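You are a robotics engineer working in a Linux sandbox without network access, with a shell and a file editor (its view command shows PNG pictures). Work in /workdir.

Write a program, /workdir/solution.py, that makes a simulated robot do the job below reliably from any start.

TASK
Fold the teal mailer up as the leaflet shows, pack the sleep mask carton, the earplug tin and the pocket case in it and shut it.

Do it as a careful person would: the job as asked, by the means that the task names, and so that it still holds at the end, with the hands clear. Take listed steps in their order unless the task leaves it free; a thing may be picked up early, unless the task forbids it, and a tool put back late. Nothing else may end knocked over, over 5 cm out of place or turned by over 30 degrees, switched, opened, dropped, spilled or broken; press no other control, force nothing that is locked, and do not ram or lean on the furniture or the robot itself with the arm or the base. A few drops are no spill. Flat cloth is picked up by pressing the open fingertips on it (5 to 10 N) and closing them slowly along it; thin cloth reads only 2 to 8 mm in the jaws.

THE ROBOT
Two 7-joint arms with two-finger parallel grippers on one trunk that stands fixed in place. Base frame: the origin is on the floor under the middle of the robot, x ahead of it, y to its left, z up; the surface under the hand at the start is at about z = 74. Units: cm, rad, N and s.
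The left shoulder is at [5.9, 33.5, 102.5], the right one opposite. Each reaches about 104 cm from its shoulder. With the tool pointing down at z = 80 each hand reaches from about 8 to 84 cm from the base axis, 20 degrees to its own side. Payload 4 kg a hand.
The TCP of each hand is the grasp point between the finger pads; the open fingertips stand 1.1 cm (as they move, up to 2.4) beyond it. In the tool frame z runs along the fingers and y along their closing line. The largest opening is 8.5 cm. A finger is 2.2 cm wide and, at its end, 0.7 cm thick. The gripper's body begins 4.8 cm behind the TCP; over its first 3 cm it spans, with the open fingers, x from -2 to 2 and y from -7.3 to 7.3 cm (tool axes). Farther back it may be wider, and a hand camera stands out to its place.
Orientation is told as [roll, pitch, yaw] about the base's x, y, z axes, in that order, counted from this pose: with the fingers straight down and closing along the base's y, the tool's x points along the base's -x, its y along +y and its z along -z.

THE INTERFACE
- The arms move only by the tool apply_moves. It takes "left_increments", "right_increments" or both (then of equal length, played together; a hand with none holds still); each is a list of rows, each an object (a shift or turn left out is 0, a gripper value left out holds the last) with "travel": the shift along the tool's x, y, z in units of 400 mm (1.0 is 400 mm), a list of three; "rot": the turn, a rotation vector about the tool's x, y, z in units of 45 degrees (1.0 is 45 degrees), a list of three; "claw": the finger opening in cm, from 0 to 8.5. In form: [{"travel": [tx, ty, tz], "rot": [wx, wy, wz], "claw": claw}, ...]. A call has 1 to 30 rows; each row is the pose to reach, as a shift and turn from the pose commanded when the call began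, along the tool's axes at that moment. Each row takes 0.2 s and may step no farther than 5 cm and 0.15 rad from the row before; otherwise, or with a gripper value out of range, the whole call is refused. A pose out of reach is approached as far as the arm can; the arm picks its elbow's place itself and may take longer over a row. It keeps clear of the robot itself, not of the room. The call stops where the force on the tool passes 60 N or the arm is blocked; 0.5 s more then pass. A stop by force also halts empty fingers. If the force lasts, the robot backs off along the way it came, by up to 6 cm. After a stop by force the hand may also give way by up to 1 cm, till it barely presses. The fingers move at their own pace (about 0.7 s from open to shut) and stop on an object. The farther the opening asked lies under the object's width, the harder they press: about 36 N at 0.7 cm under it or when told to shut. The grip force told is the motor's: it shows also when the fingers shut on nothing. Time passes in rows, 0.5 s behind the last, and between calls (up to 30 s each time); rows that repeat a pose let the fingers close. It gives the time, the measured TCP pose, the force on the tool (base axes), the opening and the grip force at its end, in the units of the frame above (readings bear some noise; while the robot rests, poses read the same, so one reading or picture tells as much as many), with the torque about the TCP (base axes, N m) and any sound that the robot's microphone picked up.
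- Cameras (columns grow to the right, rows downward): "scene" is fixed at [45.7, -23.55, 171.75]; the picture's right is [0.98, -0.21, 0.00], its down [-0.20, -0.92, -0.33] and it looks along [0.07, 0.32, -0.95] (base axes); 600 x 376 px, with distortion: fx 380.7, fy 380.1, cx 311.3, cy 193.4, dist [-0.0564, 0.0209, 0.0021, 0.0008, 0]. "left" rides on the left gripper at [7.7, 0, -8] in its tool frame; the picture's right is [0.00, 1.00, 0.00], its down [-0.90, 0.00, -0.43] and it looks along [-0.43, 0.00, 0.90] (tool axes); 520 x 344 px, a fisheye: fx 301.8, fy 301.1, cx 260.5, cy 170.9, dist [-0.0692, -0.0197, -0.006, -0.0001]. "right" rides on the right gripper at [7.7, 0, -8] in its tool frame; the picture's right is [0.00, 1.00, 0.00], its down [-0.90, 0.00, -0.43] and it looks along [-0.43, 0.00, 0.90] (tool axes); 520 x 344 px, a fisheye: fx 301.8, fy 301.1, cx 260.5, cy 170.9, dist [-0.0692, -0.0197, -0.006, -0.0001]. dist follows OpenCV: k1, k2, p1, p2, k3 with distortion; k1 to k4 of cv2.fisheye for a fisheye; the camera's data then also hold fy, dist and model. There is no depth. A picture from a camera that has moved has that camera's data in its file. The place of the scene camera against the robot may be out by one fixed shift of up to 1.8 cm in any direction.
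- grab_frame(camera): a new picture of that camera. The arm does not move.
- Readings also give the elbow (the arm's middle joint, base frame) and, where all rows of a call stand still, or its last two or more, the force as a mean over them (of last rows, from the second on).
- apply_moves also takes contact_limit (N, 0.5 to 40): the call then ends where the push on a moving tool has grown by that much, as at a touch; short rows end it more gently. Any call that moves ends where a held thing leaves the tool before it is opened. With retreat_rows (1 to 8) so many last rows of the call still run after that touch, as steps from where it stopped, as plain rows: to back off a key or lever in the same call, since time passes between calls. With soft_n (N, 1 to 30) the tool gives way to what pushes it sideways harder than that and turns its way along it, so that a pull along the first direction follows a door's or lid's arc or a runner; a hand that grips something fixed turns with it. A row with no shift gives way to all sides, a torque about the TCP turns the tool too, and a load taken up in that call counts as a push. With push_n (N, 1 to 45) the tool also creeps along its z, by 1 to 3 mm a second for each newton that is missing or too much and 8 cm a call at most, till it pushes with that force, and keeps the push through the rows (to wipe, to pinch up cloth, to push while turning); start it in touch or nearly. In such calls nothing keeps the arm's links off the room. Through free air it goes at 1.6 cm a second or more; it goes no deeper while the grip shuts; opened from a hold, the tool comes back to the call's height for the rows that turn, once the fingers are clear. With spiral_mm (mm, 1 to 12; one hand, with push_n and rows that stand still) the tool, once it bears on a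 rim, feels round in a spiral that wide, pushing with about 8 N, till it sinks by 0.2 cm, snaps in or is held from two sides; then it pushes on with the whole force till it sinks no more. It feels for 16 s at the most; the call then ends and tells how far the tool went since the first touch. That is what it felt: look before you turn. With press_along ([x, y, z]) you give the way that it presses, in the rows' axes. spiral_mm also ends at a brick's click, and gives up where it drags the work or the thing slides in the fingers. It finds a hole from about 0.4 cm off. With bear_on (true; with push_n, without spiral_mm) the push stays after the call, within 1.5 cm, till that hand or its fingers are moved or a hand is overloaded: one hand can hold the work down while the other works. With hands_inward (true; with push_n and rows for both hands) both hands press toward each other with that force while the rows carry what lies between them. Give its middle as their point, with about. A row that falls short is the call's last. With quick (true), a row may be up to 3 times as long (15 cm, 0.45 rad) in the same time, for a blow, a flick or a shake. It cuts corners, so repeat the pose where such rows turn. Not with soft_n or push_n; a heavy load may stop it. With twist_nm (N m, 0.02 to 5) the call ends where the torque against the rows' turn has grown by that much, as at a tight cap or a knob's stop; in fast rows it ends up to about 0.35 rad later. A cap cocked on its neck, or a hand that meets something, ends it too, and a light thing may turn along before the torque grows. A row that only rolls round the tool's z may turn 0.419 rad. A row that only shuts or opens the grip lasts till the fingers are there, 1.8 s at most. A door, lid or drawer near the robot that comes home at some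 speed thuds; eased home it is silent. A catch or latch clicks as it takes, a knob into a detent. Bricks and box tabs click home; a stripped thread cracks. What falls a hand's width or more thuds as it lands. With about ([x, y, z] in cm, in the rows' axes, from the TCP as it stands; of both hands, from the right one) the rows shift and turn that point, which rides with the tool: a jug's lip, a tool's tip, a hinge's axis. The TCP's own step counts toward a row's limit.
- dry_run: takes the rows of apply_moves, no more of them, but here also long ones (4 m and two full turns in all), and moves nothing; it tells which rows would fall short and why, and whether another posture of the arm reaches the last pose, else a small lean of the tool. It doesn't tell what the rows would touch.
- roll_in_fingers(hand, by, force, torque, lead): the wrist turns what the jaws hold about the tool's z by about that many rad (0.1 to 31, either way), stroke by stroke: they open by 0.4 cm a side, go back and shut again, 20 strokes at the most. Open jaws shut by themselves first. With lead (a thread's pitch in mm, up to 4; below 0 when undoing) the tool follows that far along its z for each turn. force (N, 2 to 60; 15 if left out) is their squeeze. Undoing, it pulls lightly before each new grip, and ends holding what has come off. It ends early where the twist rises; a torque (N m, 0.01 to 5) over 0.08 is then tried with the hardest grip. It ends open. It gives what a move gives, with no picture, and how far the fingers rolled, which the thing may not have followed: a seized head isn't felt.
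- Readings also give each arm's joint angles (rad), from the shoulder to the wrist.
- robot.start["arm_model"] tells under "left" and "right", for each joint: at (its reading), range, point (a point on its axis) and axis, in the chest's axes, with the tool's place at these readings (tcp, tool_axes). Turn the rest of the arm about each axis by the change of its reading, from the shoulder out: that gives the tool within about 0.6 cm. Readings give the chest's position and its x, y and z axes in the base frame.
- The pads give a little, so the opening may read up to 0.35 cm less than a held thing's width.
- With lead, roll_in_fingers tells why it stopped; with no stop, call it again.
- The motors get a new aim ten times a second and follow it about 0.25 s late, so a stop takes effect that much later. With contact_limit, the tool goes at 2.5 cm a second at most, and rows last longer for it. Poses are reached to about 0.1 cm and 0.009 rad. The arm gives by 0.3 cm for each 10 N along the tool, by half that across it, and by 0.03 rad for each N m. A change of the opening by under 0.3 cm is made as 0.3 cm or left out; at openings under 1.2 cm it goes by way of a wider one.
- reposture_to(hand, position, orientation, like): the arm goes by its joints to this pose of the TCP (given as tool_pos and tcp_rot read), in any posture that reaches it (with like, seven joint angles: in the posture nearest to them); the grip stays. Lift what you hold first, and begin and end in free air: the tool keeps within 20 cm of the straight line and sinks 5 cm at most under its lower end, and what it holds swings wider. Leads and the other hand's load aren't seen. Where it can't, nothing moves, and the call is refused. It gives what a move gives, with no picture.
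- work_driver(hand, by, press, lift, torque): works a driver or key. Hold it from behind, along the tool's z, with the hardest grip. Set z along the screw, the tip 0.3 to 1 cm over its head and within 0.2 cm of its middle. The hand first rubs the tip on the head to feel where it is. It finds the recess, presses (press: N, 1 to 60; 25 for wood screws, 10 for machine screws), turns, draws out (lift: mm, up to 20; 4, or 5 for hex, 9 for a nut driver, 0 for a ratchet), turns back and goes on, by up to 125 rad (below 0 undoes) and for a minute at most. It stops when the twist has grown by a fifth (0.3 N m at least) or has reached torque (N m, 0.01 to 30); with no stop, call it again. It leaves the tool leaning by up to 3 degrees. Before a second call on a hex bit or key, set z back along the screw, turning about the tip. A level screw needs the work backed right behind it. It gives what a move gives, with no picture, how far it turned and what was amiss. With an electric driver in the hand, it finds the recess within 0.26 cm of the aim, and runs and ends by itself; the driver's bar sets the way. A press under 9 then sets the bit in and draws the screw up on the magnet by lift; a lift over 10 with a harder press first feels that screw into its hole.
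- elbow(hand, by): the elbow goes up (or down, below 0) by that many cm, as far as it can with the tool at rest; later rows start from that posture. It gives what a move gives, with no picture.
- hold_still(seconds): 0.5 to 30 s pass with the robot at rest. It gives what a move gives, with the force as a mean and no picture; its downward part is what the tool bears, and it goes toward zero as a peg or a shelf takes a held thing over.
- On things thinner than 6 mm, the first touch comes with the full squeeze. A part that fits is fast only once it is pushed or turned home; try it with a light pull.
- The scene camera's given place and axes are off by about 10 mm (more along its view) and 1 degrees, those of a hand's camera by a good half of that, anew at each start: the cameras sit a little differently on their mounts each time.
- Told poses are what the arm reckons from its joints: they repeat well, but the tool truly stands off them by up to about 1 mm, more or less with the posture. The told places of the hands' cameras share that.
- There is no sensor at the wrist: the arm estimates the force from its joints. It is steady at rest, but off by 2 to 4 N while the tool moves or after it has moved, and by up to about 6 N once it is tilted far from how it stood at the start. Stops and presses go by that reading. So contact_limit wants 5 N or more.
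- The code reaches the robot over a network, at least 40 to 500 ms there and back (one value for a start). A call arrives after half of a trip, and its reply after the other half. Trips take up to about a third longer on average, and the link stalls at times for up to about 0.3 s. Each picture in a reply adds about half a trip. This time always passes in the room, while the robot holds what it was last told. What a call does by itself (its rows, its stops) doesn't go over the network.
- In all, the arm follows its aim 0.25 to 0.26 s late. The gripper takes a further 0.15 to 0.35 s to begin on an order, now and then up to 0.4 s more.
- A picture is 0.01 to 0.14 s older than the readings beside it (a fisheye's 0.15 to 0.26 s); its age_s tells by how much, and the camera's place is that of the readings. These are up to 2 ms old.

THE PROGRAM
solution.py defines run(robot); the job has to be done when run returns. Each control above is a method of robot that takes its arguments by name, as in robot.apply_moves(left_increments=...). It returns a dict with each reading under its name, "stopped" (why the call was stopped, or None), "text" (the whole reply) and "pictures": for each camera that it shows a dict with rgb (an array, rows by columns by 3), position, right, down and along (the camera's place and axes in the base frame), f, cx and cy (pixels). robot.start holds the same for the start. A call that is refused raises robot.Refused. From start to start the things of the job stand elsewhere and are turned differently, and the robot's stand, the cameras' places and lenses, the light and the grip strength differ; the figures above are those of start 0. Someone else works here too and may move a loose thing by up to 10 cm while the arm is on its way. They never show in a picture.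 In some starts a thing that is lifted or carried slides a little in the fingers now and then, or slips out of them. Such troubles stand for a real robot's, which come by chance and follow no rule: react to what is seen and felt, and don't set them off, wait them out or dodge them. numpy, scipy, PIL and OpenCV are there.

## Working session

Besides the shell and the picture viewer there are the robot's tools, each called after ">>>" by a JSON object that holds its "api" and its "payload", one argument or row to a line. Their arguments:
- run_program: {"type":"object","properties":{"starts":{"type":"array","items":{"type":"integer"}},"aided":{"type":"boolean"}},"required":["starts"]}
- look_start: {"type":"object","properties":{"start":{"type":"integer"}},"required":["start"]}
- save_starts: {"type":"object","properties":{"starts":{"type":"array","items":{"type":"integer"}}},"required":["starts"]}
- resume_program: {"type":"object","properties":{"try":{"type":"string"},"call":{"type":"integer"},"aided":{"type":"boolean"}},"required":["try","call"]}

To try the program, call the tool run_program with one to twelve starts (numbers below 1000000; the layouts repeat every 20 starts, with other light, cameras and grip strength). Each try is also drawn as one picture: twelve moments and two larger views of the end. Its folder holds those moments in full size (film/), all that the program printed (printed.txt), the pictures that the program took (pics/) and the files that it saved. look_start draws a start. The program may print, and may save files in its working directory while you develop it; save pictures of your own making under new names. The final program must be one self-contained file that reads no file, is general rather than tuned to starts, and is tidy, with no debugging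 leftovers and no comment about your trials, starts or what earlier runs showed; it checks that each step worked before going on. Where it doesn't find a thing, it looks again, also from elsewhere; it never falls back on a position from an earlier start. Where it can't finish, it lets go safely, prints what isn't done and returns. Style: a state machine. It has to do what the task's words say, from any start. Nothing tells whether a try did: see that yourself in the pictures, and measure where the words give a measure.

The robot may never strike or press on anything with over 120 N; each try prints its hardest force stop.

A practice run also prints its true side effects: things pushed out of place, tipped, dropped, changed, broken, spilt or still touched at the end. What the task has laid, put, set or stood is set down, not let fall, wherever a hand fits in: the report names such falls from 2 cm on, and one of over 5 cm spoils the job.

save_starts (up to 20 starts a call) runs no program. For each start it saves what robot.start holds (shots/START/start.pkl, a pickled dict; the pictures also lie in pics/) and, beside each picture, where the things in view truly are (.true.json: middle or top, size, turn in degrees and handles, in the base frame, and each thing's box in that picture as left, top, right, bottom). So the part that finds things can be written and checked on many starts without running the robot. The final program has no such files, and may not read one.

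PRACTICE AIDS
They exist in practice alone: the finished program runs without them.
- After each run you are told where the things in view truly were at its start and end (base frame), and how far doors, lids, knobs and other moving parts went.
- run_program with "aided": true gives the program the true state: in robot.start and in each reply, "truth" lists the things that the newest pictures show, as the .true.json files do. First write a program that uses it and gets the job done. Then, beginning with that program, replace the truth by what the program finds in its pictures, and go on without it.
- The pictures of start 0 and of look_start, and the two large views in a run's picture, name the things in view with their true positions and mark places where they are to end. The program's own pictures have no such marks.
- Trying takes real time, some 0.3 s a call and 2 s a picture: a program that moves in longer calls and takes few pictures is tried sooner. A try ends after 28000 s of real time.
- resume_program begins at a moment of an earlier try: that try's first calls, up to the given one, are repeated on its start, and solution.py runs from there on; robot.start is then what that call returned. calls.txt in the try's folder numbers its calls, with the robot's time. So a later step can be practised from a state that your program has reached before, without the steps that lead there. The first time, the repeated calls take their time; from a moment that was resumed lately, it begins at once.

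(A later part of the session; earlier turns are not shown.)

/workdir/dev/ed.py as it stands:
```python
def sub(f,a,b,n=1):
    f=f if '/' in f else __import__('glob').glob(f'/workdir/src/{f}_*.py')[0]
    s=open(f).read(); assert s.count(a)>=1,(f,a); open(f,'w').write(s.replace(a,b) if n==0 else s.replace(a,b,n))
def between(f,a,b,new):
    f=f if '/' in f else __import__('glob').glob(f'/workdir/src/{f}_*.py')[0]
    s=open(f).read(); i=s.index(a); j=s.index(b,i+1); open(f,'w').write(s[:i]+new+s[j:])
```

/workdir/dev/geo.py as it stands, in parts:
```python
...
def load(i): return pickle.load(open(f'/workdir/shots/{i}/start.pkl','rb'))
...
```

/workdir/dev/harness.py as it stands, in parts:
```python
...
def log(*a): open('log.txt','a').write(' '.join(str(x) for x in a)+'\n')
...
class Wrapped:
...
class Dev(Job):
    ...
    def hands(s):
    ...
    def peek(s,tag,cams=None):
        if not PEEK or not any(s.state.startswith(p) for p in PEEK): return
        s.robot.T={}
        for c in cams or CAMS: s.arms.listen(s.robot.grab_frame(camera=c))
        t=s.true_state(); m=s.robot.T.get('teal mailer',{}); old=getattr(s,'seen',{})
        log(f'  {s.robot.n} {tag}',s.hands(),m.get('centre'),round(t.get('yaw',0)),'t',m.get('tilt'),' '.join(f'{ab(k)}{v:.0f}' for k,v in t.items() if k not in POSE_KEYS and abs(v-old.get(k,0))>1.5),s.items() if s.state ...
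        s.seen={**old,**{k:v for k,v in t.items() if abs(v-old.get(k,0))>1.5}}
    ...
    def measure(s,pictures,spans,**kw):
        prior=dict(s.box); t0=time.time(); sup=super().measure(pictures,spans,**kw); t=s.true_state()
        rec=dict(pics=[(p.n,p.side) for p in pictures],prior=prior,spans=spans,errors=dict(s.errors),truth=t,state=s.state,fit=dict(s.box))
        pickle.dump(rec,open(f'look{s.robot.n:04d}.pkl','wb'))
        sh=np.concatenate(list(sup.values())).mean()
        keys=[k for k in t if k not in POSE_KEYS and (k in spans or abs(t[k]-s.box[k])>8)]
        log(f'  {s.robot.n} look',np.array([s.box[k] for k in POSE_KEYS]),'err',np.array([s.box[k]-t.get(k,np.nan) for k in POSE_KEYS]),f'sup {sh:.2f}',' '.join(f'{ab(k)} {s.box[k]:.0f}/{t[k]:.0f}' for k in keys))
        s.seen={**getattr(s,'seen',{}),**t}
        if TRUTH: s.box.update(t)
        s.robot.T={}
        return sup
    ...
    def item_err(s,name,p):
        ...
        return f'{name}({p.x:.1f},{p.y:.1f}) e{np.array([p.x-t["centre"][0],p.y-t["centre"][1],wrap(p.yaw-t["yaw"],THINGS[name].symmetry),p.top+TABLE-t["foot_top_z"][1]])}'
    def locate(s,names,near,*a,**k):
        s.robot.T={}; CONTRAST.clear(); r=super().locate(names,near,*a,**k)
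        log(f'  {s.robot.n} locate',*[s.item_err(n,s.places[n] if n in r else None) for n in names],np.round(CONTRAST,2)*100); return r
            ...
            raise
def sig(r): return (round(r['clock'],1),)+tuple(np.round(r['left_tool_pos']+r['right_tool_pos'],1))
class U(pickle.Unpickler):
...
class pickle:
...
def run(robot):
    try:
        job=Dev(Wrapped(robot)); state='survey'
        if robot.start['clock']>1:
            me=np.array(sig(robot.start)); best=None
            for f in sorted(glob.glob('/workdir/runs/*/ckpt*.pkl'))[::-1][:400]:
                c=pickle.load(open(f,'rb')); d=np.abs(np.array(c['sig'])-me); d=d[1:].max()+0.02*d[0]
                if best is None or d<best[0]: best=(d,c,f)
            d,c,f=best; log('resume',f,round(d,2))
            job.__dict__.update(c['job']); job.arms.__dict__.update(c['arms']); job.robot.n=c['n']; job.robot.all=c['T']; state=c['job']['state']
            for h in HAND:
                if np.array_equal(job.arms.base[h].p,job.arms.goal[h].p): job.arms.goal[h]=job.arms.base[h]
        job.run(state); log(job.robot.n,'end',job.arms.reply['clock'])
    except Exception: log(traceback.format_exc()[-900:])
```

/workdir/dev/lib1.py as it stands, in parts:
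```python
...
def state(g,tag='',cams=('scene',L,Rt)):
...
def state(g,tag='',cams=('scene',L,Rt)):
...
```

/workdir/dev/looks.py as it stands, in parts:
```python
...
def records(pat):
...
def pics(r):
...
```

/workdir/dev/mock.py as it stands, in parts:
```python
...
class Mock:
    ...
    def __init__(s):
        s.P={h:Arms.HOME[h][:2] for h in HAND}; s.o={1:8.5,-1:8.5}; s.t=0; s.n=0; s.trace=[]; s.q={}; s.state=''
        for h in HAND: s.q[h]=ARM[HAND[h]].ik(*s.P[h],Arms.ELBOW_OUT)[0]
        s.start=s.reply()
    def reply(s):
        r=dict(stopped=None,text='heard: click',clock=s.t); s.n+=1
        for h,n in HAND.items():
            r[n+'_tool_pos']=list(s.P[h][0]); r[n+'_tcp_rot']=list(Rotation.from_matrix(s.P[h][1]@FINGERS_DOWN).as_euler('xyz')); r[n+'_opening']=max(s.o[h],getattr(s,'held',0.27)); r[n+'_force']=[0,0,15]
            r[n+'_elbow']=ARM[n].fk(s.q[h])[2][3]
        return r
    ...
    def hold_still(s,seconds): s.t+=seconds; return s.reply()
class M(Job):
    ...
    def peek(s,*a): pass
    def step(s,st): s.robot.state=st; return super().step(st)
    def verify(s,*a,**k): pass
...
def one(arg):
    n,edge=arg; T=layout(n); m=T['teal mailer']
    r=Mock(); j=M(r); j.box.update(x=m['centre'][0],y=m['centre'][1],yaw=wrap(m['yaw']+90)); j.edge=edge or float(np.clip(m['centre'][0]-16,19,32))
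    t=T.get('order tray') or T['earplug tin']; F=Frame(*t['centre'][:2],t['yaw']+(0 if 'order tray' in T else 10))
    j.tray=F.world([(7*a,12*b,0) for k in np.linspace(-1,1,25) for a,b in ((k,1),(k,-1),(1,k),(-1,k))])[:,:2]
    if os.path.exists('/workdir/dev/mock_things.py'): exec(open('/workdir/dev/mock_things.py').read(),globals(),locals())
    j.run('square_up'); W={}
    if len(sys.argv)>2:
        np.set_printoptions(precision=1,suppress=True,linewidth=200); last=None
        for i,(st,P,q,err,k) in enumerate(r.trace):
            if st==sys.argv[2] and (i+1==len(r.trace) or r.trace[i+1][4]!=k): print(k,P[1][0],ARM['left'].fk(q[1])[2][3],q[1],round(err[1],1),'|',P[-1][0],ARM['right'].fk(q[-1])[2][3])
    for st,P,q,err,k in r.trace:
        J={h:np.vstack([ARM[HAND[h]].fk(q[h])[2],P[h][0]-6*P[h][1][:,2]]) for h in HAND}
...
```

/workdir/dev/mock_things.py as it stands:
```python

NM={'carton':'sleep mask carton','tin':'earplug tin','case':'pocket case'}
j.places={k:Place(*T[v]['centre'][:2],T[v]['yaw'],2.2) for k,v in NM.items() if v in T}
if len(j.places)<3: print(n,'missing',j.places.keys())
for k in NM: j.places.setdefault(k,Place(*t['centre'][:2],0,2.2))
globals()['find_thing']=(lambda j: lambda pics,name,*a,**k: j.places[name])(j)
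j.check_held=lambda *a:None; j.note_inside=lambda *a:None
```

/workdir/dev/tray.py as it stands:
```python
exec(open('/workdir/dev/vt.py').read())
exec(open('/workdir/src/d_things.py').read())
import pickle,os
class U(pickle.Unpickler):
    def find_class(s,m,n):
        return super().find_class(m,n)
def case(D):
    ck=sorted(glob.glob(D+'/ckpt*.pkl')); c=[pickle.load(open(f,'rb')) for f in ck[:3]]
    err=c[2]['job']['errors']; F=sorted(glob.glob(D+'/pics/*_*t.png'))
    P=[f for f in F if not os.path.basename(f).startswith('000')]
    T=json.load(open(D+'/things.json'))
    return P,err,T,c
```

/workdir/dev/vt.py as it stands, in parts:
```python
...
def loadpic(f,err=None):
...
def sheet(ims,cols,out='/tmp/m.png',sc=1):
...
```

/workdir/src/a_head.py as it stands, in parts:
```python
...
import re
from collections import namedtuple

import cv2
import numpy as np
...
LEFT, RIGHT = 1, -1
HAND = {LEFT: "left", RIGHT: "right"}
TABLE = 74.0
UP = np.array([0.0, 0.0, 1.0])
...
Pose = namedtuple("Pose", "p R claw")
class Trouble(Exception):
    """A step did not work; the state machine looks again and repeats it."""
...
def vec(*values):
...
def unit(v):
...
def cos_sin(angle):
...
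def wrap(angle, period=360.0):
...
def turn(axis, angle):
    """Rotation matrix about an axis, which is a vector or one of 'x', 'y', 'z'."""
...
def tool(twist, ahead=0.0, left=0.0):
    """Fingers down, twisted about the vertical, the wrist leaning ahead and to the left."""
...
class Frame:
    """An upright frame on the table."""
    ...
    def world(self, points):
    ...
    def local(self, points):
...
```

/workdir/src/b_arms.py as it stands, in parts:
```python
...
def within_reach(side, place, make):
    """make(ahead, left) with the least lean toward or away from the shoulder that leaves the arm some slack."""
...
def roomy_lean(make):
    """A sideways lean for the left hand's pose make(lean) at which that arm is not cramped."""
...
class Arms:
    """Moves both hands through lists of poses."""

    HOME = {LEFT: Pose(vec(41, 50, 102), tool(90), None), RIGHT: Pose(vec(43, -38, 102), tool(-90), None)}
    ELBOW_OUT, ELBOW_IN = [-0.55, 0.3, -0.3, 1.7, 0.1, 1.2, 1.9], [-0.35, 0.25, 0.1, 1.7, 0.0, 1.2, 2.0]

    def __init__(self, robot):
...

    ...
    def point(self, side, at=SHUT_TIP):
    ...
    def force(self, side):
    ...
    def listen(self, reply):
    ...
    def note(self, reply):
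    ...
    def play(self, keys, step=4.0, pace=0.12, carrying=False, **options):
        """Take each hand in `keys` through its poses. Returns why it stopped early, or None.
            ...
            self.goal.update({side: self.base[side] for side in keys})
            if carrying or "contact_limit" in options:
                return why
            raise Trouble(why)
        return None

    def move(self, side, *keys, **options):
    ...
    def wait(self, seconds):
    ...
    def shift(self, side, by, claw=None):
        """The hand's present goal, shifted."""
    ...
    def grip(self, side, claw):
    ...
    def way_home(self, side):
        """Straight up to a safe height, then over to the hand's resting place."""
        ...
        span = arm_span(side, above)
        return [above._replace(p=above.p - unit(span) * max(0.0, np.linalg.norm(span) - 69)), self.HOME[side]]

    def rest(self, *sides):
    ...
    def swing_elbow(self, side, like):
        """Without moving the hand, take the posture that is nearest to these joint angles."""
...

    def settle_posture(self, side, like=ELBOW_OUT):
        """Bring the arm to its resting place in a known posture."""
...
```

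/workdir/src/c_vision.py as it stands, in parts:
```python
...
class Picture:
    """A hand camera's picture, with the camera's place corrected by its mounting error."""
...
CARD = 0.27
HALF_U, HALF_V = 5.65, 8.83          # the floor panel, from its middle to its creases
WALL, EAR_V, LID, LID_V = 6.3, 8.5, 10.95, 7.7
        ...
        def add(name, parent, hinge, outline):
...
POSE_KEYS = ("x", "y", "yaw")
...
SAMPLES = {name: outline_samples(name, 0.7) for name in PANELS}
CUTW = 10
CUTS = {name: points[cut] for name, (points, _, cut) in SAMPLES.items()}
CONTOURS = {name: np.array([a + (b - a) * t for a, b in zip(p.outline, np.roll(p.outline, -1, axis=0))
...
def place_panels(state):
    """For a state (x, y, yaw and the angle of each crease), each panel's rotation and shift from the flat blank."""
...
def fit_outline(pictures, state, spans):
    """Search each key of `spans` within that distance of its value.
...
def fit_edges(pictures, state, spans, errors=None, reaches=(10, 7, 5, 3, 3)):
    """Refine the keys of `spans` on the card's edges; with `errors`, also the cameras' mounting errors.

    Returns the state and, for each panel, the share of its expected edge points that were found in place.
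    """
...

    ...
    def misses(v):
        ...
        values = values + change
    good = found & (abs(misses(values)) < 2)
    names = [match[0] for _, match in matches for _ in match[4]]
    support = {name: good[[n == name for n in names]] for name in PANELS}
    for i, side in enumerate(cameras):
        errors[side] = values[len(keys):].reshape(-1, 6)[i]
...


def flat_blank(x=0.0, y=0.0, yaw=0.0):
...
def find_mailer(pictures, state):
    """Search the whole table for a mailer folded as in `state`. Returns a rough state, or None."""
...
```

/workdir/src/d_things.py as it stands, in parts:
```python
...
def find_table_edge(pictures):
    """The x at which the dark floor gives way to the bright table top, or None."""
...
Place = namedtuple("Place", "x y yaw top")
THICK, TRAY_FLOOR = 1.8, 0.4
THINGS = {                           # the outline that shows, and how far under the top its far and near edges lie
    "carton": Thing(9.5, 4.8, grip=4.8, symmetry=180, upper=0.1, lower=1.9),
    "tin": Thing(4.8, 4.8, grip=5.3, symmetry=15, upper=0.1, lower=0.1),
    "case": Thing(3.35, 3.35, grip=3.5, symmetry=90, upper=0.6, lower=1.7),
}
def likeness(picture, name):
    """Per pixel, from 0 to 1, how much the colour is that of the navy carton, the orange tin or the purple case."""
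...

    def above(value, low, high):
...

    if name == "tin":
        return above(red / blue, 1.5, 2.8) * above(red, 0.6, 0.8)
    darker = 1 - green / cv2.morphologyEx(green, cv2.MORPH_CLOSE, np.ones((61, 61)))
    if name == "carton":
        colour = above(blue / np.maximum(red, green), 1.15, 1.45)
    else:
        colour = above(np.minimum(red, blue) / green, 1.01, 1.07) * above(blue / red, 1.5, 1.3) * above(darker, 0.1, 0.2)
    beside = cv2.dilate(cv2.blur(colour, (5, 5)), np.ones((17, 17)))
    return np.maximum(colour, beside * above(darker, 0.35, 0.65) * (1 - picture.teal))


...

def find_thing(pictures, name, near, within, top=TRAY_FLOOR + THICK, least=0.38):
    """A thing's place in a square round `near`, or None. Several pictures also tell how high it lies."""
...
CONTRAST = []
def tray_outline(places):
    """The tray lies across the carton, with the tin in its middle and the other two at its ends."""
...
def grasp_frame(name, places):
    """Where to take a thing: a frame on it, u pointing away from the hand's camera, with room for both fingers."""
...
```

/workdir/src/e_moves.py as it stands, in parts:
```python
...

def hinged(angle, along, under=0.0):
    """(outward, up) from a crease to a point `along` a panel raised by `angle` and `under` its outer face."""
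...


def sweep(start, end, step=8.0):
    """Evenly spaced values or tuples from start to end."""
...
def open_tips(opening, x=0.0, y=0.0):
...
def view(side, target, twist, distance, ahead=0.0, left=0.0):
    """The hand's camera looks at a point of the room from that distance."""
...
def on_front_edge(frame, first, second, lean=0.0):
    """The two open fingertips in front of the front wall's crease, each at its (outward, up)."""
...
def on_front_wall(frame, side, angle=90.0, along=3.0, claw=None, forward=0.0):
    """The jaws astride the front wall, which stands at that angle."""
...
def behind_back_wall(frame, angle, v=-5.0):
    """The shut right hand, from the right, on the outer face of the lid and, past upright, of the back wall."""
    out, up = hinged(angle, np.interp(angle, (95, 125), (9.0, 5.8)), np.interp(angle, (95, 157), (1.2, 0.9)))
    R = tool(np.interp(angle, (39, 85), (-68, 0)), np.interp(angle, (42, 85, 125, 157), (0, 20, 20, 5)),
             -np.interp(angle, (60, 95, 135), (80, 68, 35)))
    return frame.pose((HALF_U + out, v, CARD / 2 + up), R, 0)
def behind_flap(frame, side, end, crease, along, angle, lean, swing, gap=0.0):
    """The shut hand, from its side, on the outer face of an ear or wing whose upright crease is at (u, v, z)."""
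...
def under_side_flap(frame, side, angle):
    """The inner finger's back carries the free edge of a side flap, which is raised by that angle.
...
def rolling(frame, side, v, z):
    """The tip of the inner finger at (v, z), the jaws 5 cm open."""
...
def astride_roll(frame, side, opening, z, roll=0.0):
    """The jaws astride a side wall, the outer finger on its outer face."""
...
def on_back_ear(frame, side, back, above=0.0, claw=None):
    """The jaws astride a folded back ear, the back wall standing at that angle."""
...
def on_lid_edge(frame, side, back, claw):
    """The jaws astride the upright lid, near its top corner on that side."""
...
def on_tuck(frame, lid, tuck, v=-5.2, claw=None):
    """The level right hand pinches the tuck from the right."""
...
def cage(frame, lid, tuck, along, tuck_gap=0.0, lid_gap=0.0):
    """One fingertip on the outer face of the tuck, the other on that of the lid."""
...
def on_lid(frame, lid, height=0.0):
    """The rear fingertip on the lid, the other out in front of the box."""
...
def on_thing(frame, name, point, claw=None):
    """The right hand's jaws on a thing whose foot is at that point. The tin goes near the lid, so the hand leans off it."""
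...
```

```bash
cd /workdir; for D in runs/077_* runs/072_* runs/056_*; do echo "$D $(grep -m3 ' look ' $D/log.txt | cut -d']' -f1 | tr '\n' ' ') $(grep -c held $D/log.txt)"; done; for s in 2 5 15 18; do echo $s; grep locate runs/077_start$s/log.txt | sed 's/ e\[[^]]*\]//g'; done; python3 - <<'E'
import json,glob
for n in range(20):
    T={}
    for f in glob.glob(f'/workdir/shots/{n}/pics/*.true.json'):
        d=json.load(open(f)); d=d if isinstance(d,list) else d.get('things',d); T.update({t['name']:t for t in d})
    print(n,T['teal mailer']['centre'][:2],T['teal mailer']['yaw']+90,T['earplug tin']['centre'][:2],end=' | ')
E
```

```text
runs/077_start0   43 look [48.2 17.  15.6   51 look [47.5 14.3  1.8   56 look [47.6 14.2  1.6  2
runs/077_start10   43 look [51.6 23.6 35.    51 look [48.3 26.5  7.8   59 look [47.5 27.4  1.4  0
runs/077_start15   43 look [ 38.7  20.6 -27.7   51 look [37.4 15.7 -6.8   59 look [37.4 14.4 -0.2  12
runs/077_start18   43 look [ 36.7  18.7 -25.4   51 look [37.7 13.9 -2.8   56 look [37.7 13.9 -2.7  12
runs/077_start2   43 look [ 36.7  25.7 -13.1   51 look [37.1 14.7 -0.8   56 look [37.  14.6 -0.8  12
runs/077_start4   43 look [ 36.2  22.9 -16.8   51 look [36.7 17.1 -6.5   59 look [37.3 14.3  0.1  13
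runs/077_start5   43 look [47.5 19.5 73.    51 look [47.8 17.7 52.2   59 look [46.7 15.5 30.3  11
runs/077_start8   43 look [ 37.2  19.8 -26.6   51 look [37.  14.8 -5.6   59 look [37.6 14.  -0.4  1
runs/072_start0   33 look [48.2 17.  15.5   41 look [47.6 14.2  2.    46 look [47.6 14.2  1.8  1
runs/072_start1   33 look [38.5 24.7 43.8   41 look [38.4 21.6 15.9   49 look [37.8 20.3  2.4  1
runs/072_start2   33 look [ 36.7  25.8 -13.3   41 look [36.9 15.3 -1.8   49 look [37.2 14.1  0.3  0
runs/072_start3   33 look [54.5 20.7 19.2   41 look [49.8 17.5  2.9   49 look [47.6 14.2  0.6  1
runs/072_start4   33 look [ 36.2  22.9 -16.9   41 look [35.9 16.4 -6.1  0
runs/072_start5   33 look [47.4 19.5 72.9   41 look [47.6 17.7 51.6   49 look [46.8 15.2 30.2  1
runs/072_start8   33 look [ 37.2  19.8 -26.5   41 look [36.5 15.  -5.    49 look [37.3 14.  -0.2  1
runs/072_start9   33 look [ 40.3  24.1 -26.9   41 look [41.6 22.1 -3.4   46 look [41.7 22.1 -3.4  2
runs/056_start6   33 look [41.  30.3  3.8   41 look [37.8 25.5  0.3   46 look [37.8 25.5  0.2  0
runs/056_start7   33 look [ 42.6  23.  -50.5   41 look [ 41.8  17.3 -21.7   49 look [41.9 13.9 -1.7  0
2
  32 locate carton(59.3,-20.7) tin(57.8,-13.3) case(55.7,-6.6) [78. 73. 82.]
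  39 locate carton(59.2,-20.7) tin(57.6,-13.3) case(55.7,-6.6) [79. 77. 79.]
  252 locate carton(59.3,-20.7) tin(57.7,-13.3) case(55.8,-6.5) [72. 67. 85.]
  281 locate tin(57.6,-13.4) case(55.8,-6.6) [77. 81.]
  309 locate case(55.7,-6.6) [79.]
5
  32 locate carton(60.5,-19.4) tin(57.6,-26.3) case(55.3,-32.9) [78. 85. 84.]
  39 locate carton(60.4,-19.4) tin(57.6,-26.3) case(55.4,-32.9) [67. 84. 75.]
  268 locate carton(60.1,-16.9) tin(57.6,-26.3) case(55.4,-32.9) [75. 87. 81.]
  296 locate tin(57.6,-26.3) case(55.4,-32.9) [84. 77.]
  324 locate case(55.4,-33.0) [84.]
15
  32 locate carton(65.3,-4.2) tin(58.6,-7.5) case(52.2,-11.0) [76. 74. 75.]
  39 locate carton(65.2,-4.3) tin(58.4,-7.5) case(52.2,-10.9) [63. 79. 77.]
  252 locate carton(65.2,-4.3) tin(58.4,-7.5) case(54.9,-3.6) [70. 80. 79.]
  288 locate tin(58.4,-7.5) case(54.9,-3.6) [79. 78.]
  316 locate case(55.0,-3.7) [80.]
18
  32 locate carton(45.6,-18.7) tin(53.1,-17.4) case(59.9,-15.6) [84. 70. 83.]
  39 locate carton(45.6,-18.7) tin(53.0,-17.4) case(59.8,-15.6) [82. 76. 80.]
  244 locate carton(45.7,-18.7) tin(53.5,-16.0) case(60.0,-15.7) [85. 67. 84.]
  272 locate tin(53.5,-15.9) case(59.9,-15.7) [76. 83.]
  300 locate case(59.9,-15.6) [85.]
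0 [48.2, 17.0] 16.0 [56.7, -21.7] | 1 [38.6, 24.8] 44.0 [37.0, -15.5] | 2 [36.8, 25.8] -13.0 [57.6, -13.2] | 3 [54.5, 20.7] 19.0 [60.2, -16.4] | 4 [36.3, 22.9] -17.0 [53.9, -21.6] | 5 [47.4, 19.4] 73.0 [57.5, -26.3] | 6 [41.0, 30.4] 4.0 [38.8, -5.6] | 7 [42.6, 23.0] -50.0 [58.1, -20.9] | 8 [37.2, 19.8] -27.0 [48.6, -14.8] | 9 [40.2, 24.1] -27.0 [46.8, -14.4] | 10 [51.6, 23.6] 35.0 [47.6, -5.6] | 11 [48.5, 13.8] -4.0 [57.2, -17.5] | 12 [39.8, 23.8] -28.0 [55.7, -10.4] | 13 [44.3, 32.8] 2.0 [45.4, -12.1] | 14 [49.6, 9.8] 42.0 [56.5, -28.0] | 15 [38.7, 20.5] -28.0 [58.4, -7.5] | 16 [39.5, 10.4] 44.0 [38.5, -17.0] | 17 [44.0, 22.2] -22.0 [53.2, -9.8] | 18 [36.7, 18.7] -25.0 [53.1, -17.3] | 19 [42.0, 17.9] -27.0 [45.5, -19.6] | 
```

```bash
cd /workdir; python3 - <<'E'
exec(open('/workdir/dev/ed.py').read())
sub('c','CUTW = 10\n','');sub('c','CUTW * ','10 * ')
sub('d','''above(blue / red, 1.5, 1.3) * above(darker, 0.1, 0.2)
    beside = cv2.dilate(cv2.blur(colour, (5, 5)), np.ones((17, 17)))
''','''above(darker, 0.05, 0.15) * (1 - navy)
    beside = cv2.dilate(cv2.blur(colour, (5, 5)), np.ones((17, 17))) * (1 - navy)
''')
sub('d','''    if name == "carton":
        colour = above(blue / np.maximum(red, green), 1.15, 1.45)
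''','''    navy = above(blue / np.maximum(red, green), 1.2, 1.45)
    if name == "carton":
        colour = navy
''')
E
cat > /tmp/b.py <<'E'
exec(open('/workdir/dev/looks.py').read()); exec(open('/workdir/src/d_things.py').read())
import re
ims=[]
for s in (2,4,5,15,18):
    D=f'/workdir/runs/077_start{s}'; r=[r for r in records(f'077_start{s}') if r['state']=='roll_left_side'][-1]
    if s==15: r=[r for r in records(f'077_start{s}') if r['state']=='pack_carton'][-1]
    t=r['truth']; F=Frame(t['x'],t['y'],t['yaw'])
    L=[l for l in open(D+'/log.txt') if ' over ' in l or ' inside ' in l]
    for i,l in enumerate(L[:6]):
        name=list(THINGS)[i//2]; n=int(l.split()[0]); p=pics({**r,'pics':[(n,-1)]})[0]
        c=np.array([float(x) for x in re.findall(name+r'\[([^\]]*)\]t',l)[0].split()])
        q=find_thing([p],name,F.world(c),2.5,c[2]+0.9,0); print(s,name,l.split()[1],F.local((q.x,q.y,0))[:2]-c[:2],round(wrap(q.yaw-F.yaw,THINGS[name].symmetry)),round(CONTRAST[-1],2))
        if s in (2,5): ims.append(np.hstack([cv2.imread(p.file),cv2.cvtColor((likeness(p,name)*255).astype('u1'),8)[:,130:390]]))
sheet(ims,4,sc=0.6)
E
python3 /tmp/b.py
```

```text
2 carton over [-0.09 -0.02] 1 0.81
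2 carton inside [ 0.44 -0.02] 0 0.83
2 tin over [0.32 0.06] 1 0.53
2 tin inside [0.07 0.03] 2 0.78
2 case over [1.12 4.12] 4 0.04
2 case inside [-3.23  5.63] 30 0.07
4 carton over [ 0.09 -0.14] 1 0.76
4 carton inside [ 0.33 -0.02] 0 0.81
4 tin over [ 1.75 -0.26] -7 0.32
4 tin inside [ 0.28 -0.04] 2 0.77
4 case over [-1.1  -0.71] 6 0.16
4 case inside [-0.97 -0.78] 1 0.27
5 carton over [ 0.07 -0.04] -1 0.73
5 carton inside [ 0.03 -0.06] 0 0.66
5 tin over [ 1.38 -0.09] 4 0.37
5 tin inside [ 0.12 -0.08] 3 0.92
5 case over [2.78 1.3 ] 24 0.21
5 case inside [ 2.33 -0.24] 0 0.13
15 carton over [ 0.17 -0.12] 0 0.88
15 carton inside [ 0.33 -0.08] -1 0.85
15 tin over [ 0.48 -0.1 ] -1 0.5
15 tin inside [ 0.19 -0.04] -1 0.66
15 case over [ 0.01 -0.71] 3 0.23
15 case inside [-0.58 -1.15] -17 0.07
18 carton over [0.13 0.01] 0 0.9
18 carton inside [ 0.43 -0.01] 0 0.86
18 tin over [ 1.91 -0.16] -2 0.29
18 tin inside [0.08 0.03] -4 0.44
18 case over [-1.9  -0.94] 26 0.13
18 case inside [-0.97 -0.61] -2 0.18
```

View /tmp/m.png

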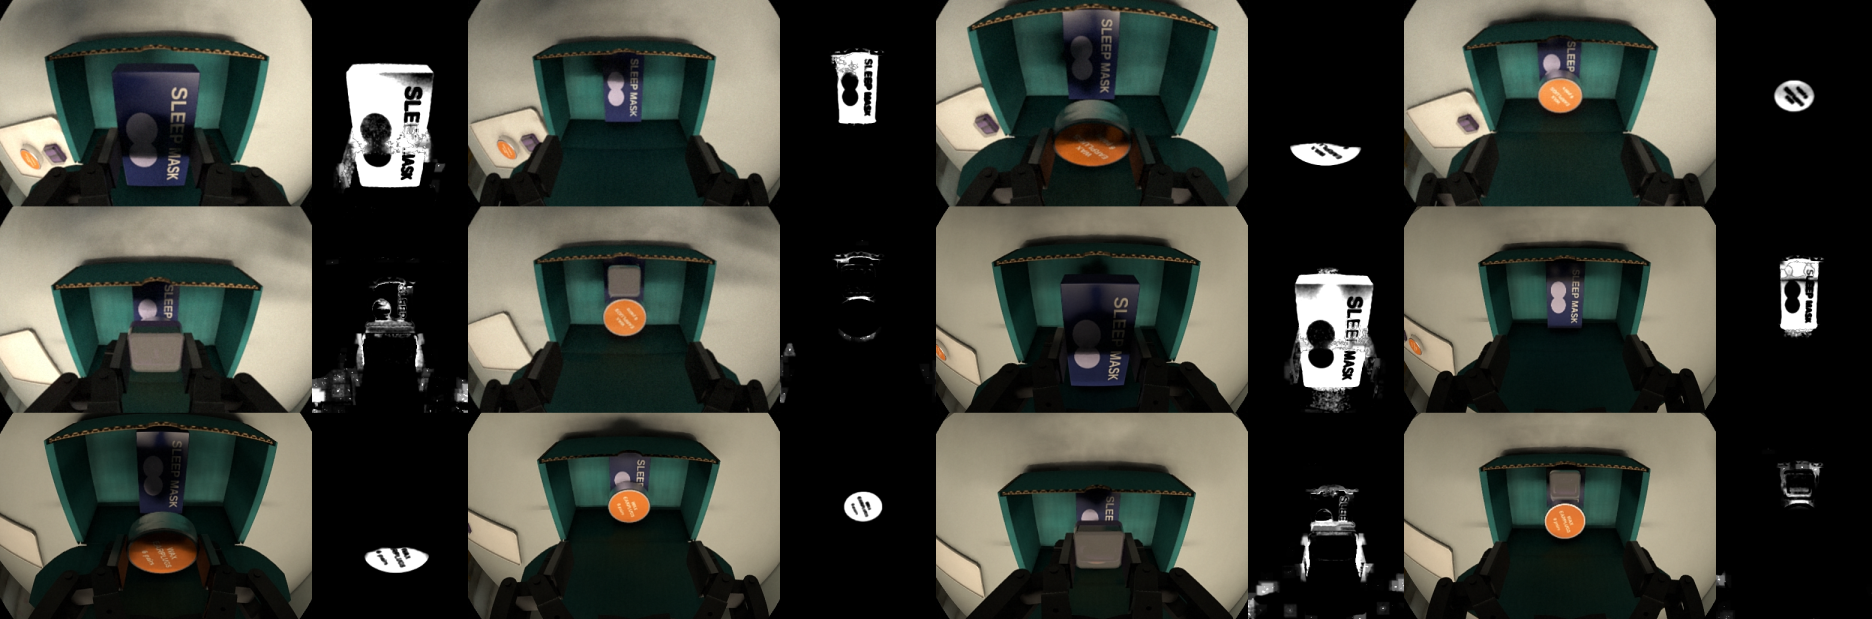

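```bash
cd /workdir; python3 - <<'E'
exec(open('/workdir/dev/ed.py').read())
between('d','''    if name == "tin":
        return above''','def rim','''    def near(image, size):
        return cv2.dilate(cv2.blur(image, (5, 5)), np.ones((size, size)))

    orange = above(red / blue, 1.5, 2.8) * above(red, 0.5, 0.7)
    if name == "tin":
        return orange
    navy = above(blue / np.maximum(red, green), 1.2, 1.45)
    darker = (1 - green / cv2.morphologyEx(green, cv2.MORPH_CLOSE, np.ones((101, 101)))) * (1 - picture.teal)
    if name == "carton":
        return np.maximum(navy, near(navy, 17) * above(darker, 0.35, 0.65))
    purple = above(np.minimum(red, blue) / green, 1.01, 1.07) * above(darker, 0.05, 0.15)
    shiny = 0.7 * above(darker, 0.2, 0.45) * above(green, 0.12, 0.2) * (1 - near(orange, 21))
    return np.max([purple, shiny, near(purple, 17) * above(darker, 0.35, 0.65)], axis=0) * (1 - near(navy, 9))


''')
sub('d','least=0.38','least=0.42')
sub('e','''    R = tool(np.interp(angle, (39, 85), (-68, 0)), np.interp(angle, (42, 85, 125, 157), (0, 20, 20, 5)),
             -np.interp(angle, (60, 95, 135), (80, 68, 35)))''','''    R = tool(np.interp(angle, (LID_RAISED, 85), (-62, 0)), np.interp(angle, (LID_RAISED, 85, 125, 157), (0, 20, 20, 5)),
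             -np.interp(angle, (60, 95, 135), (78, 68, 35)))''')
sub('e','def hinged(','''LID_RAISED = 47                      # a hand under the lid at this angle passes over the things on the tray


def hinged(''')
sub('b','''    ELBOW_OUT, ELBOW_IN = [-0.55, 0.3, -0.3, 1.7, 0.1, 1.2, 1.9], [-0.35, 0.25, 0.1, 1.7, 0.0, 1.2, 2.0]
''','''    POSTURE = {LEFT: [-0.35, 0.25, 0.1, 1.7, 0.0, 1.2, 2.0], RIGHT: [-0.55, 0.3, -0.3, 1.7, 0.1, 1.2, 1.9]}
''')
s=open('/workdir/src/b_arms.py').read(); i=s.index('    def settle_posture')
open('/workdir/src/b_arms.py','w').write(s[:i]+'''    def start_afresh(self):
        """Bring both arms to their resting places in a known posture."""
        self.rest(*HAND)
        for side in HAND:
            self.swing_elbow(side, self.POSTURE[side])

    def let_go(self):
        """Open both hands and draw them back, whatever stops them on the way."""
        def back(side, length, claw=None):
            return self.shift(side, -length * self.goal[side].R[:, 2], claw)

        self.goal = dict(self.base)
        for way in (lambda side: [back(side, 0.7, max(4.0, self.opening(side) + 1))], lambda side: [back(side, 9)],
                    self.way_home):
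            for side in HAND:
                with suppress(Trouble, self.robot.Refused):
                    self.move(side, *way(side), step=2.5)


''')
sub('a','from collections import namedtuple\n','from collections import namedtuple\nfrom contextlib import suppress\n')
E
cat > src/f_job.py <<'E'
# ---------------------------------------------------------------- the state machine

SIDE_LEAN = {LEFT: 45, RIGHT: 64}    # the left elbow has to keep off the room's wall
PACKED_AT = {"carton": (0.5, CARD), "tin": (2.4, CARD + THICK), "case": (-2.3, CARD + THICK)}    # u and foot


def both(name):
    return [(name, side) for side in HAND]


def ears(side):
    return [("back ear", side), ("front ear", side)]


def roll(side):
    return [("outer", side), ("strip", side), ("inner", side)]


class Job:
    """Each state does one step and checks it. After trouble the hands let go, look again and repeat the state."""

    STATES = [                       # the step, what it acts on, and the creases that it moves
        ("survey", (), []),
        ("find_tray", (), []),
        ("square_up", (), []),
        ("raise_front_wall", (), ["front"] + both("front ear")),
        ("raise_back_wall", (), ["back", "front"]),
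        ("crease_back_wall", (), ["back"] + both("back ear")),
        ("fold_ears", (LEFT,), ["front", "back"] + ears(LEFT)),
        ("fold_ears", (RIGHT,), ["front", "back"] + ears(RIGHT)),
        ("roll_side", (RIGHT,), roll(RIGHT) + ["front", "back"]),
        ("roll_side", (LEFT,), roll(LEFT)),
        *[("pack", (name,), []) for name in THINGS],
        ("fold_wing", (LEFT,), ["lid", ("wing", LEFT)]),
        ("fold_wing", (RIGHT,), ["lid", ("wing", RIGHT)]),
        ("shut_lid", (), ["lid", "tuck"]),
    ]
    TRIES = 5

    def __init__(self, robot):
        self.robot, self.arms = robot, Arms(robot)
        self.errors = {side: np.zeros(6) for side in HAND}
        self.box, self.edge, self.tray, self.places = flat_blank(), None, None, {}
        self.state, self.tries = 0, 0

    def run(self):
        while self.state < len(self.STATES):
            try:
                self.step(*self.STATES[self.state])
                self.state, self.tries = self.state + 1, 0
            except (Trouble, self.robot.Refused) as trouble:
                print(f"{self.STATES[self.state][0]}: {trouble}")
                self.arms.let_go()
                self.tries += 1
                if self.tries == self.TRIES:
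                    print("Not done:", ", ".join(name for name, _, _ in self.STATES[self.state:]))
                    return
        print("The mailer is folded, packed and shut.")

    def step(self, name, subject, creases):
        self.arms.start_afresh()
        if self.tries and self.tray is not None:
            self.look({crease: 100 for crease in creases}, aheads=(8, -16))
        getattr(self, name)(*subject)

    # ------------------------------------------------------------ looking

    @property
    def frame(self):
        return Frame(self.box["x"], self.box["y"], self.box["yaw"])

    def shoot(self, side):
        reply = self.arms.listen(self.robot.grab_frame(camera=HAND[side]))
        return Picture(side, reply["pictures"][HAND[side]], self.errors[side])

    def look(self, spans=None, sides=HAND, target=(2, 0, 5), aheads=(-16,)):
        """Photograph the mailer with the free hands and measure its place and the angles in `spans`."""
        arms, pictures = self.arms, []
        for ahead in aheads:
            arms.play({side: arms.way_home(side)[:not pictures]
                       + [view(side, self.frame.world(target), 75 * side, 34, ahead, 34 * side)] for side in sides})
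            pictures += [self.shoot(side) for side in sides]
        self.measure(pictures, spans or {})

    def measure(self, pictures, spans):
        """Fit the mailer near its expected state; if that fits badly, it may have been moved, so search the table."""
        def fit(state):
            return fit_edges(pictures, fit_outline(pictures, state, spans)[0], spans)

        spans = {"x": 2.0, "y": 2.0, "yaw": 6.0, **spans}
        box, support = fit(self.box)
        if support < 0.6:
            box, support = max((box, support), fit(find_mailer(pictures, box) or box), key=lambda pair: pair[1])
        self.box = box
        if support < 0.35:
            raise Trouble("the mailer does not look as expected")
        return support

    def expect(self, crease, least):
        if self.box[crease] < least:
            raise Trouble(f"{crease} stands at only {self.box[crease]:.0f} degrees")

    def locate(self, near):
        """Photograph a spot on the table from three sides. Returns the names of the loose things found round it."""
        arms, pictures = self.arms, []
        arms.move(RIGHT, arms.way_home(RIGHT)[0])
        for twist, ahead, left in ((-170, 0, 0), (-90, 0, 20), (-10, -12, 0)):
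            arms.move(RIGHT, view(RIGHT, vec(*near[:2], TABLE + 2), twist, 35, ahead, left))
            pictures.append(self.shoot(RIGHT))
        found = {name: find_thing(pictures, name, near, 18) for name in (THINGS if self.tray is None else self.places)}
        self.places.update({name: place for name, place in found.items() if place})
        return {name for name in found if found[name]}

    def search(self, name):
        """Look for a thing where it was last seen, then all over the right half of the table."""
        spots = [self.places[name]] if name in self.places else []
        for spot in spots + [(self.edge + x, y) for y in (-18, 0, -34) for x in (24, 10, 38)]:
            if name in self.locate(spot) or name in self.places and self.in_box(name):
                return
        raise Trouble(f"the {name} is not in sight")

    def in_box(self, name):
        u, v, _ = self.frame.local((*self.places[name][:2], 0))
        return abs(u) < HALF_U - 1 and abs(v) < HALF_V - 2

    # ------------------------------------------------------------ where the mailer has room

    def clear_of_tray(self, x, y, yaw):
        """The pose, moved to the left as far as the low parts of the mailer need to pass the tray."""
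        placed = place_panels({**self.box, "x": x, "y": y, "yaw": yaw})
        card = np.vstack([SAMPLES[name][0] @ R.T + t for name, (R, t) in placed.items()])
        gaps = self.tray[:, None] - card[card[:, 2] < TABLE + 3, :2]
        return vec(x, y + np.max(gaps[abs(gaps[..., 0]) < 1.0, 1] + 1.0, initial=0.0), yaw)

    def route(self, x, y=14.0, count=12):
        """Poses from where the mailer lies to its working place at that x, square to the robot."""
        start = vec(self.box["x"], self.box["y"], wrap(self.box["yaw"]))
        return np.array([start] + [self.clear_of_tray(*pose)
                                   for pose in np.linspace(start, self.clear_of_tray(x, y, 0.0), count)[1:]])

    def box_route(self, y):
        return self.route(max(45.0, self.edge + 15), y)

    # ------------------------------------------------------------ moves that several states share

    def press(self, side, point, R, depth, claw=0, slide=0.0):
        """Come down on a flat panel and hold it to the table."""
        at = open_tips(claw)
        low = vec(*point, CARD + 1.1 * abs(R[2, 0]) + (claw / 2 + 0.45) * abs(R[2, 1]))
        self.arms.move(side, self.frame.pose(low + 9 * UP, R, claw, at), self.frame.pose(low + UP, R, claw, at))
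        self.arms.move(side, self.frame.pose(low, R, claw, at),
                       self.frame.pose(low + (slide, 0, -depth), R, claw, at), step=0.5)
        if self.arms.force(side)[2] < 8:
            raise Trouble("the hand does not bear on the card")

    def unpress(self, side):
        self.arms.move(side, self.arms.shift(side, 2.5 * UP), step=0.7)

    def pinch(self, side):
        if not 0.12 < self.arms.grip(side, 0) < 0.75:
            raise Trouble("no card between the jaws")

    def take_front_wall(self, side):
        """Pinch the front wall and hold it upright."""
        forward = 3.5 * cos_sin(self.box["front"])[0]
        self.arms.move(side, *[on_front_wall(self.frame, side, 90, z, 6, forward) for z in (19, 4)],
                       on_front_wall(self.frame, side, claw=6))
        self.pinch(side)
        self.box["front"] = 90

    def leave_front_wall(self, side):
        self.arms.grip(side, 4)
        self.arms.move(side, on_front_wall(self.frame, side, along=13))
        self.box["front"] = 89 if self.box["outer", RIGHT] > 80 else 84

    def hold_at_working_place(self, side, y=14.0):
        """Take the box by its front wall and draw it over the table to that y, or as near as the tray allows."""
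        self.take_front_wall(side)
        route = self.box_route(y)
        self.arms.move(side, *[on_front_wall(Frame(*pose), side) for pose in route[1:]], step=1.5)
        self.box.update(zip(POSE_KEYS, route[-1]))

    def move_box(self, y):
        route = self.box_route(y)
        if np.any(abs(route[-1] - route[0]) > (3, 2, 8)):
            self.hold_at_working_place(RIGHT, y)
            self.leave_front_wall(RIGHT)
            self.look()
            self.arms.rest(*HAND)

    def fold_flap(self, side, end, crease, along, start, most, swing, sag=0.0):
        """Push an ear or a wing round its upright crease, far enough that it springs back to square.

        `sag` tells how far outside the crease's place the flap begins, as its wall leans outward.
        """
        def pose(angle, gap=0.0, by=(0, 0, 0)):
            p, R, claw = behind_flap(self.frame, side, end, crease, along, angle, SIDE_LEAN[side], swing, gap)
            return Pose(p + self.frame.axes @ np.add(by, (end * np.interp(angle, (50, 130), (sag, 0)), 0, 0)), R, claw)

        start = min(start, 0)
        self.arms.move(side, pose(start, 1.8, (0, 3 * side, 7)), pose(start, 1.8, (0, 3 * side, 1)), pose(start, 1.8),
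                       *map(pose, sweep(start, most, 12)), step=3)
        if self.tries:
            self.arms.wait(4 * self.tries)
        self.arms.move(side, *map(pose, sweep(most - 15, 50, 20)), pose(50, 0, (0, 3 * side, 4)))

    # ------------------------------------------------------------ states: getting ready

    def survey(self):
        """Find the mailer, learn from it how the hand cameras truly sit, and find the table's edge."""
        arms, offset = self.arms, 4 * self.tries * (-1) ** self.tries
        arms.play({side: [Pose(vec(33 + abs(offset), 24 * side + 4 + offset, 110), tool(10 * side), 8.5)] for side in HAND})
        pictures = [self.shoot(side) for side in HAND]
        self.box = find_mailer(pictures, flat_blank())
        if self.box is None:
            raise Trouble("the mailer is not in sight")
        for side in HAND:
            arms.rest(-side)
            for twist, ahead in ((10, 0), (90, 0), (175, -5)):
                arms.move(side, view(side, self.frame.world((5, 0, 0)), twist * side, 38, ahead))
                pictures.append(self.shoot(side))
        self.box, support = fit_edges(pictures, self.box, {"x": 3, "y": 3, "yaw": 5}, self.errors, (16, 12, 8, 5, 3, 3))
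        self.edge = find_table_edge(pictures)
        if support < 0.7 or self.edge is None:
            self.errors = {side: np.zeros(6) for side in HAND}
            raise Trouble("the pictures do not agree")

    def find_tray(self):
        """Find the three things and from them the tray, which the mailer has to keep off."""
        self.search("tin")
        self.locate(self.places["tin"])
        for name in THINGS:
            if name not in self.places:
                self.search(name)
        self.tray = tray_outline(self.places)

    def square_up(self):
        """Slide the flat blank, under a fingertip of each hand, until its lid points away from the robot."""
        arms = self.arms
        for _ in range(10):
            self.look(target=(5, 0, 0))
            route = self.route(self.edge + 15.3)
            change = route - route[0]
            if np.all(abs(change[-1]) < (0.8, 1.2, 4)):
                return
            route = route[0] + 1.15 * change[np.all(abs(change) < (12, 12, 36), axis=1)]
            corners = [vec(8.5 * a, 10.8 * b, 0) for a in (1, -1) for b in (1, -1)]
            corner = max(corners, key=lambda c: (turn("z", route[:, 2].mean()) @ c)[1])

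            def tips(poses, z):
                def tip(side, place):
                    return within_reach(side, place, lambda ahead, left: Frame().pose(
                        place - TABLE * UP, tool(45 * side, ahead, left), 0))

                return {side: [tip(side, Frame(*pose).world(side * corner + z * UP)) for pose in poses] for side in HAND}

            arms.play(tips(route[:1], 9))
            arms.play(tips(route[:1], 1.2))
            arms.play(tips(route[:1], -0.2), step=0.4)
            arms.play(tips(route, -0.2), step=1.0)
            arms.play(tips(route[-1:], 2), step=0.7)
            self.box.update(zip(POSE_KEYS, route[0] + 0.85 * (route[-1] - route[0])))
        raise Trouble("the blank does not follow the fingers")

    # ------------------------------------------------------------ states: folding

    def raise_front_wall(self):
        """The left hand pins the floor; the right one works its fingertips under the front wall and lifts it."""
        arms = self.arms
        if self.box["front"] > 50:
            return
        if self.tries:
            self.square_up()
        arms.play({LEFT: [self.frame.pose((6, 5, 20), tool(180, 28, 28), 0)], RIGHT: arms.way_home(RIGHT)})
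        arms.swing_elbow(LEFT, [-0.5, 1.05, -0.45, 1.1, 0.2, 1.9, 0.1])
        self.press(LEFT, (3.2, 2), tool(180, 32, 28), 1.4, slide=-0.7)
        arms.move(RIGHT, view(RIGHT, self.frame.world((-8, 0, 0)), -20, 27, 0, -20))
        self.measure([self.shoot(RIGHT)], {})
        frame, edge = self.frame, 6.25
        arms.move(RIGHT, *[on_front_edge(frame, (edge + 1, z), (edge + 1.5, z)) for z in (9, 0.5)])
        arms.move(RIGHT, on_front_edge(frame, (edge + 1, -0.25), (edge + 1.5, -0.25)), step=0.3)
        z, r = frame.local(arms.point(RIGHT, open_tips(8.5, -1.1)))[2] - 0.03, edge - 0.6
        arms.move(RIGHT, on_front_edge(frame, (edge + 1, z), (edge + 1.5, z)),
                  on_front_edge(frame, (r, z - 0.1), (r + 0.5, z)), step=0.4)
        arms.move(RIGHT, on_front_edge(frame, (r - 0.1, z + 1), (r + 0.5, z)),
                  on_front_edge(frame, (r + 0.5, z + 1), (r - 0.1, z)),
                  on_front_edge(frame, (r + 0.4, z + 0.6), (r - 0.2, z + 0.6)), pace=0.04)

        def carrying(angle):
            c, s = cos_sin(angle)
            tip = (np.interp(angle, (60, 90), (r, 5.0)) * c,
                   np.interp(angle, (60, 90), (edge, 5.2)) * s - np.interp(angle, (22, 60, 90), (1.1, 1.2, 0)))
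            return on_front_edge(frame, tip, tip, np.interp(angle, (15, 70), (0, 10)))

        arms.move(RIGHT, *map(carrying, sweep(22, 158, 10)), step=0.8)
        arms.wait(25)
        arms.move(RIGHT, *map(carrying, sweep(150, 90, 15)))
        arms.move(RIGHT, *[on_front_edge(frame, tip, tip, 10) for tip in ((3, 6), (edge, 8))], step=2)
        arms.move(RIGHT, frame.pose((-8, -18, 18), tool(-20, 0, -20), 8.5))
        self.unpress(LEFT)
        arms.start_afresh()
        self.box.update({"front": 85, ("front ear", LEFT): -30, ("front ear", RIGHT): -30})
        self.look({"front": 85, ("front ear", LEFT): 30, ("front ear", RIGHT): 30})
        self.expect("front", 50)

    def raise_back_wall(self):
        """Lift the blank by its front wall so that a finger gets under the lid, and fold the back wall upright."""
        arms, frame = self.arms, self.frame
        if self.box["back"] > 40:
            return
        waiting = behind_back_wall(frame, LID_RAISED, -19)
        self.take_front_wall(LEFT)
        arms.move(RIGHT, waiting._replace(p=waiting.p + 12 * UP), waiting)
        down, tilt = arms.goal[LEFT], turn(frame.axes[:, 0], -12)
        if arms.move(LEFT, Pose(down.p + 15.5 * UP, tilt @ down.R, None), step=2, carrying=True):
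            raise Trouble("the blank slipped out of the jaws")
        arms.move(RIGHT, behind_back_wall(frame, LID_RAISED), step=2.5)
        arms.move(LEFT, down._replace(p=down.p + 6 * UP), down, step=1.5)
        self.leave_front_wall(LEFT)
        lean = roomy_lean(lambda lean: frame.pose((-0.2, 1, 0), tool(270, -8, lean)))
        self.press(LEFT, (-0.2, 1), tool(270, -8, lean), 0.8)
        arms.move(RIGHT, *[behind_back_wall(frame, a) for a in sweep(LID_RAISED, 97)])
        arms.wait(4)
        arms.move(RIGHT, *[behind_back_wall(frame, a) for a in sweep(90, LID_RAISED)], waiting)
        self.unpress(LEFT)
        self.box.update(front=84, back=47)
        self.look({"front": 15, "back": 47})
        self.expect("back", 40)

    def crease_back_wall(self):
        """The left hand pins the side flap; the right one folds the back wall far over, so that it stays up."""
        arms, frame = self.arms, self.frame
        waiting = behind_back_wall(frame, LID_RAISED, -19)
        arms.move(LEFT, frame.pose((0, 18.5, 16), tool(270, 0, 15)))
        self.press(LEFT, (0, 18.5), tool(270, 0, 15), 1.1, claw=8)
        arms.move(RIGHT, waiting._replace(p=waiting.p + 12 * UP), waiting)
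        arms.move(RIGHT, *[behind_back_wall(frame, a) for a in sweep(LID_RAISED, 178, 6)], step=1.5)
        arms.move(RIGHT, *[behind_back_wall(frame, a) for a in sweep(170, 60, 10)], behind_back_wall(frame, 60, -19), step=2)
        self.unpress(LEFT)
        self.box.update({"front": 80, "back": 75, ("back ear", LEFT): -14, ("back ear", RIGHT): -14})
        self.look({"front": 20, "back": 50, "lid": 10, ("back ear", LEFT): 20, ("back ear", RIGHT): 20})
        self.expect("back", 58)

    def fold_ears(self, side):
        """One hand holds the front wall upright while the other folds the two ears on its side."""
        back_ear, front_ear = ears(side)
        self.hold_at_working_place(-side)
        self.look({"back": 10}, [side])
        self.arms.move(side, self.frame.pose((3, 15 * side, 22), tool(90 * side, 0, 35 * side), 0))
        if self.box[back_ear] < 66:
            self.fold_flap(side, 1, (HALF_U + 0.3, EAR_V, 2.6), 3.8, self.box[back_ear], 168, 57 - 0.6 * SIDE_LEAN[side],
                           2.6 / np.tan(np.radians(self.box["back"])) - 0.3)
        if self.box[front_ear] < 66:
            self.fold_flap(side, -1, (HALF_U, EAR_V, 3.0), 3.6, self.box[front_ear], 162, 0)
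        self.leave_front_wall(-side)
        self.box.update({back_ear: 80, front_ear: 80})
        self.look({"back": 12, "front": 10, back_ear: 110, front_ear: 110}, aheads=(8, -16))
        for ear in ears(side):
            self.expect(ear, 66)

    def lift_side_flap(self, side):
        """The holding hand tips the box, so that the other gets under the flat side flap and can raise it."""
        arms, frame, holder = self.arms, self.frame, -side
        down, under = arms.goal[holder], under_side_flap(frame, side, 24)
        pivot = frame.world((0, holder * HALF_V, 0))
        tipped = [Pose(pivot + R @ (down.p - pivot), R @ down.R, None)
                  for R in (turn(frame.axes[:, 0], side * angle) for angle in sweep(0, 18, 3))]
        outside = under._replace(p=under.p - 3.9 * under.R[:, 2])
        arms.move(side, outside._replace(p=outside.p + 13 * UP), outside)
        arms.move(holder, *tipped)
        arms.move(side, under, step=1.5)
        arms.move(holder, *tipped[::-1])
        for stretch in ((24, 34), (34, 48), (48, 64), (64, 82)):
            arms.move(side, *[under_side_flap(frame, side, a) for a in sweep(*stretch, 4)[1:]], step=1, pace=0.06)

    def lock_side(self, side):
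        """Squeeze the inner wall against the outer one until its tabs click into the floor's slots."""
        arms, frame = self.arms, self.frame
        arms.move(side, rolling(frame, side, 4.7, 5), rolling(frame, side, 4.7, 3.5), step=1)
        clicks = arms.clicks
        for opening, z in ((4.6, 1.6), (3.8, 1.0), (3.0, 0.8), (2.3, 0.8), (1.7, 0.8), (1.3, 0.8)):
            arms.move(side, astride_roll(frame, side, opening, z), step=0.5)
        for opening in (0.95, 0.6, 0.3, 0, 0):
            arms.move(side, astride_roll(frame, side, opening, 0.7))
            arms.wait(3)
            if arms.opening(side) < 0.75:
                raise Trouble("the side wall is not between the jaws")
            if opening < 0.9 and arms.opening(side) < 1.1:
                arms.move(side, arms.shift(side, -UP), step=0.3)
                arms.wait(4)
                arms.move(side, arms.shift(side, UP))
            if arms.clicks > clicks:
                break
        else:
            raise Trouble("the tabs do not click home")
        arms.grip(side, 3)
        arms.move(side, arms.shift(side, 8 * UP))
        arms.move(side, frame.pose((0, side * 8.2, 8), tool(0), 0))
        arms.move(side, frame.pose((0, side * 8.2, 4.8), tool(0)), step=0.3)
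        self.unpress(side)

    def roll_side(self, side):
        """Raise a side flap, roll it over the two ears and lock it. For the first side, hold the back wall upright."""
        arms, holder = self.arms, -side
        self.hold_at_working_place(holder, 14.0 if side == RIGHT else 10.0)
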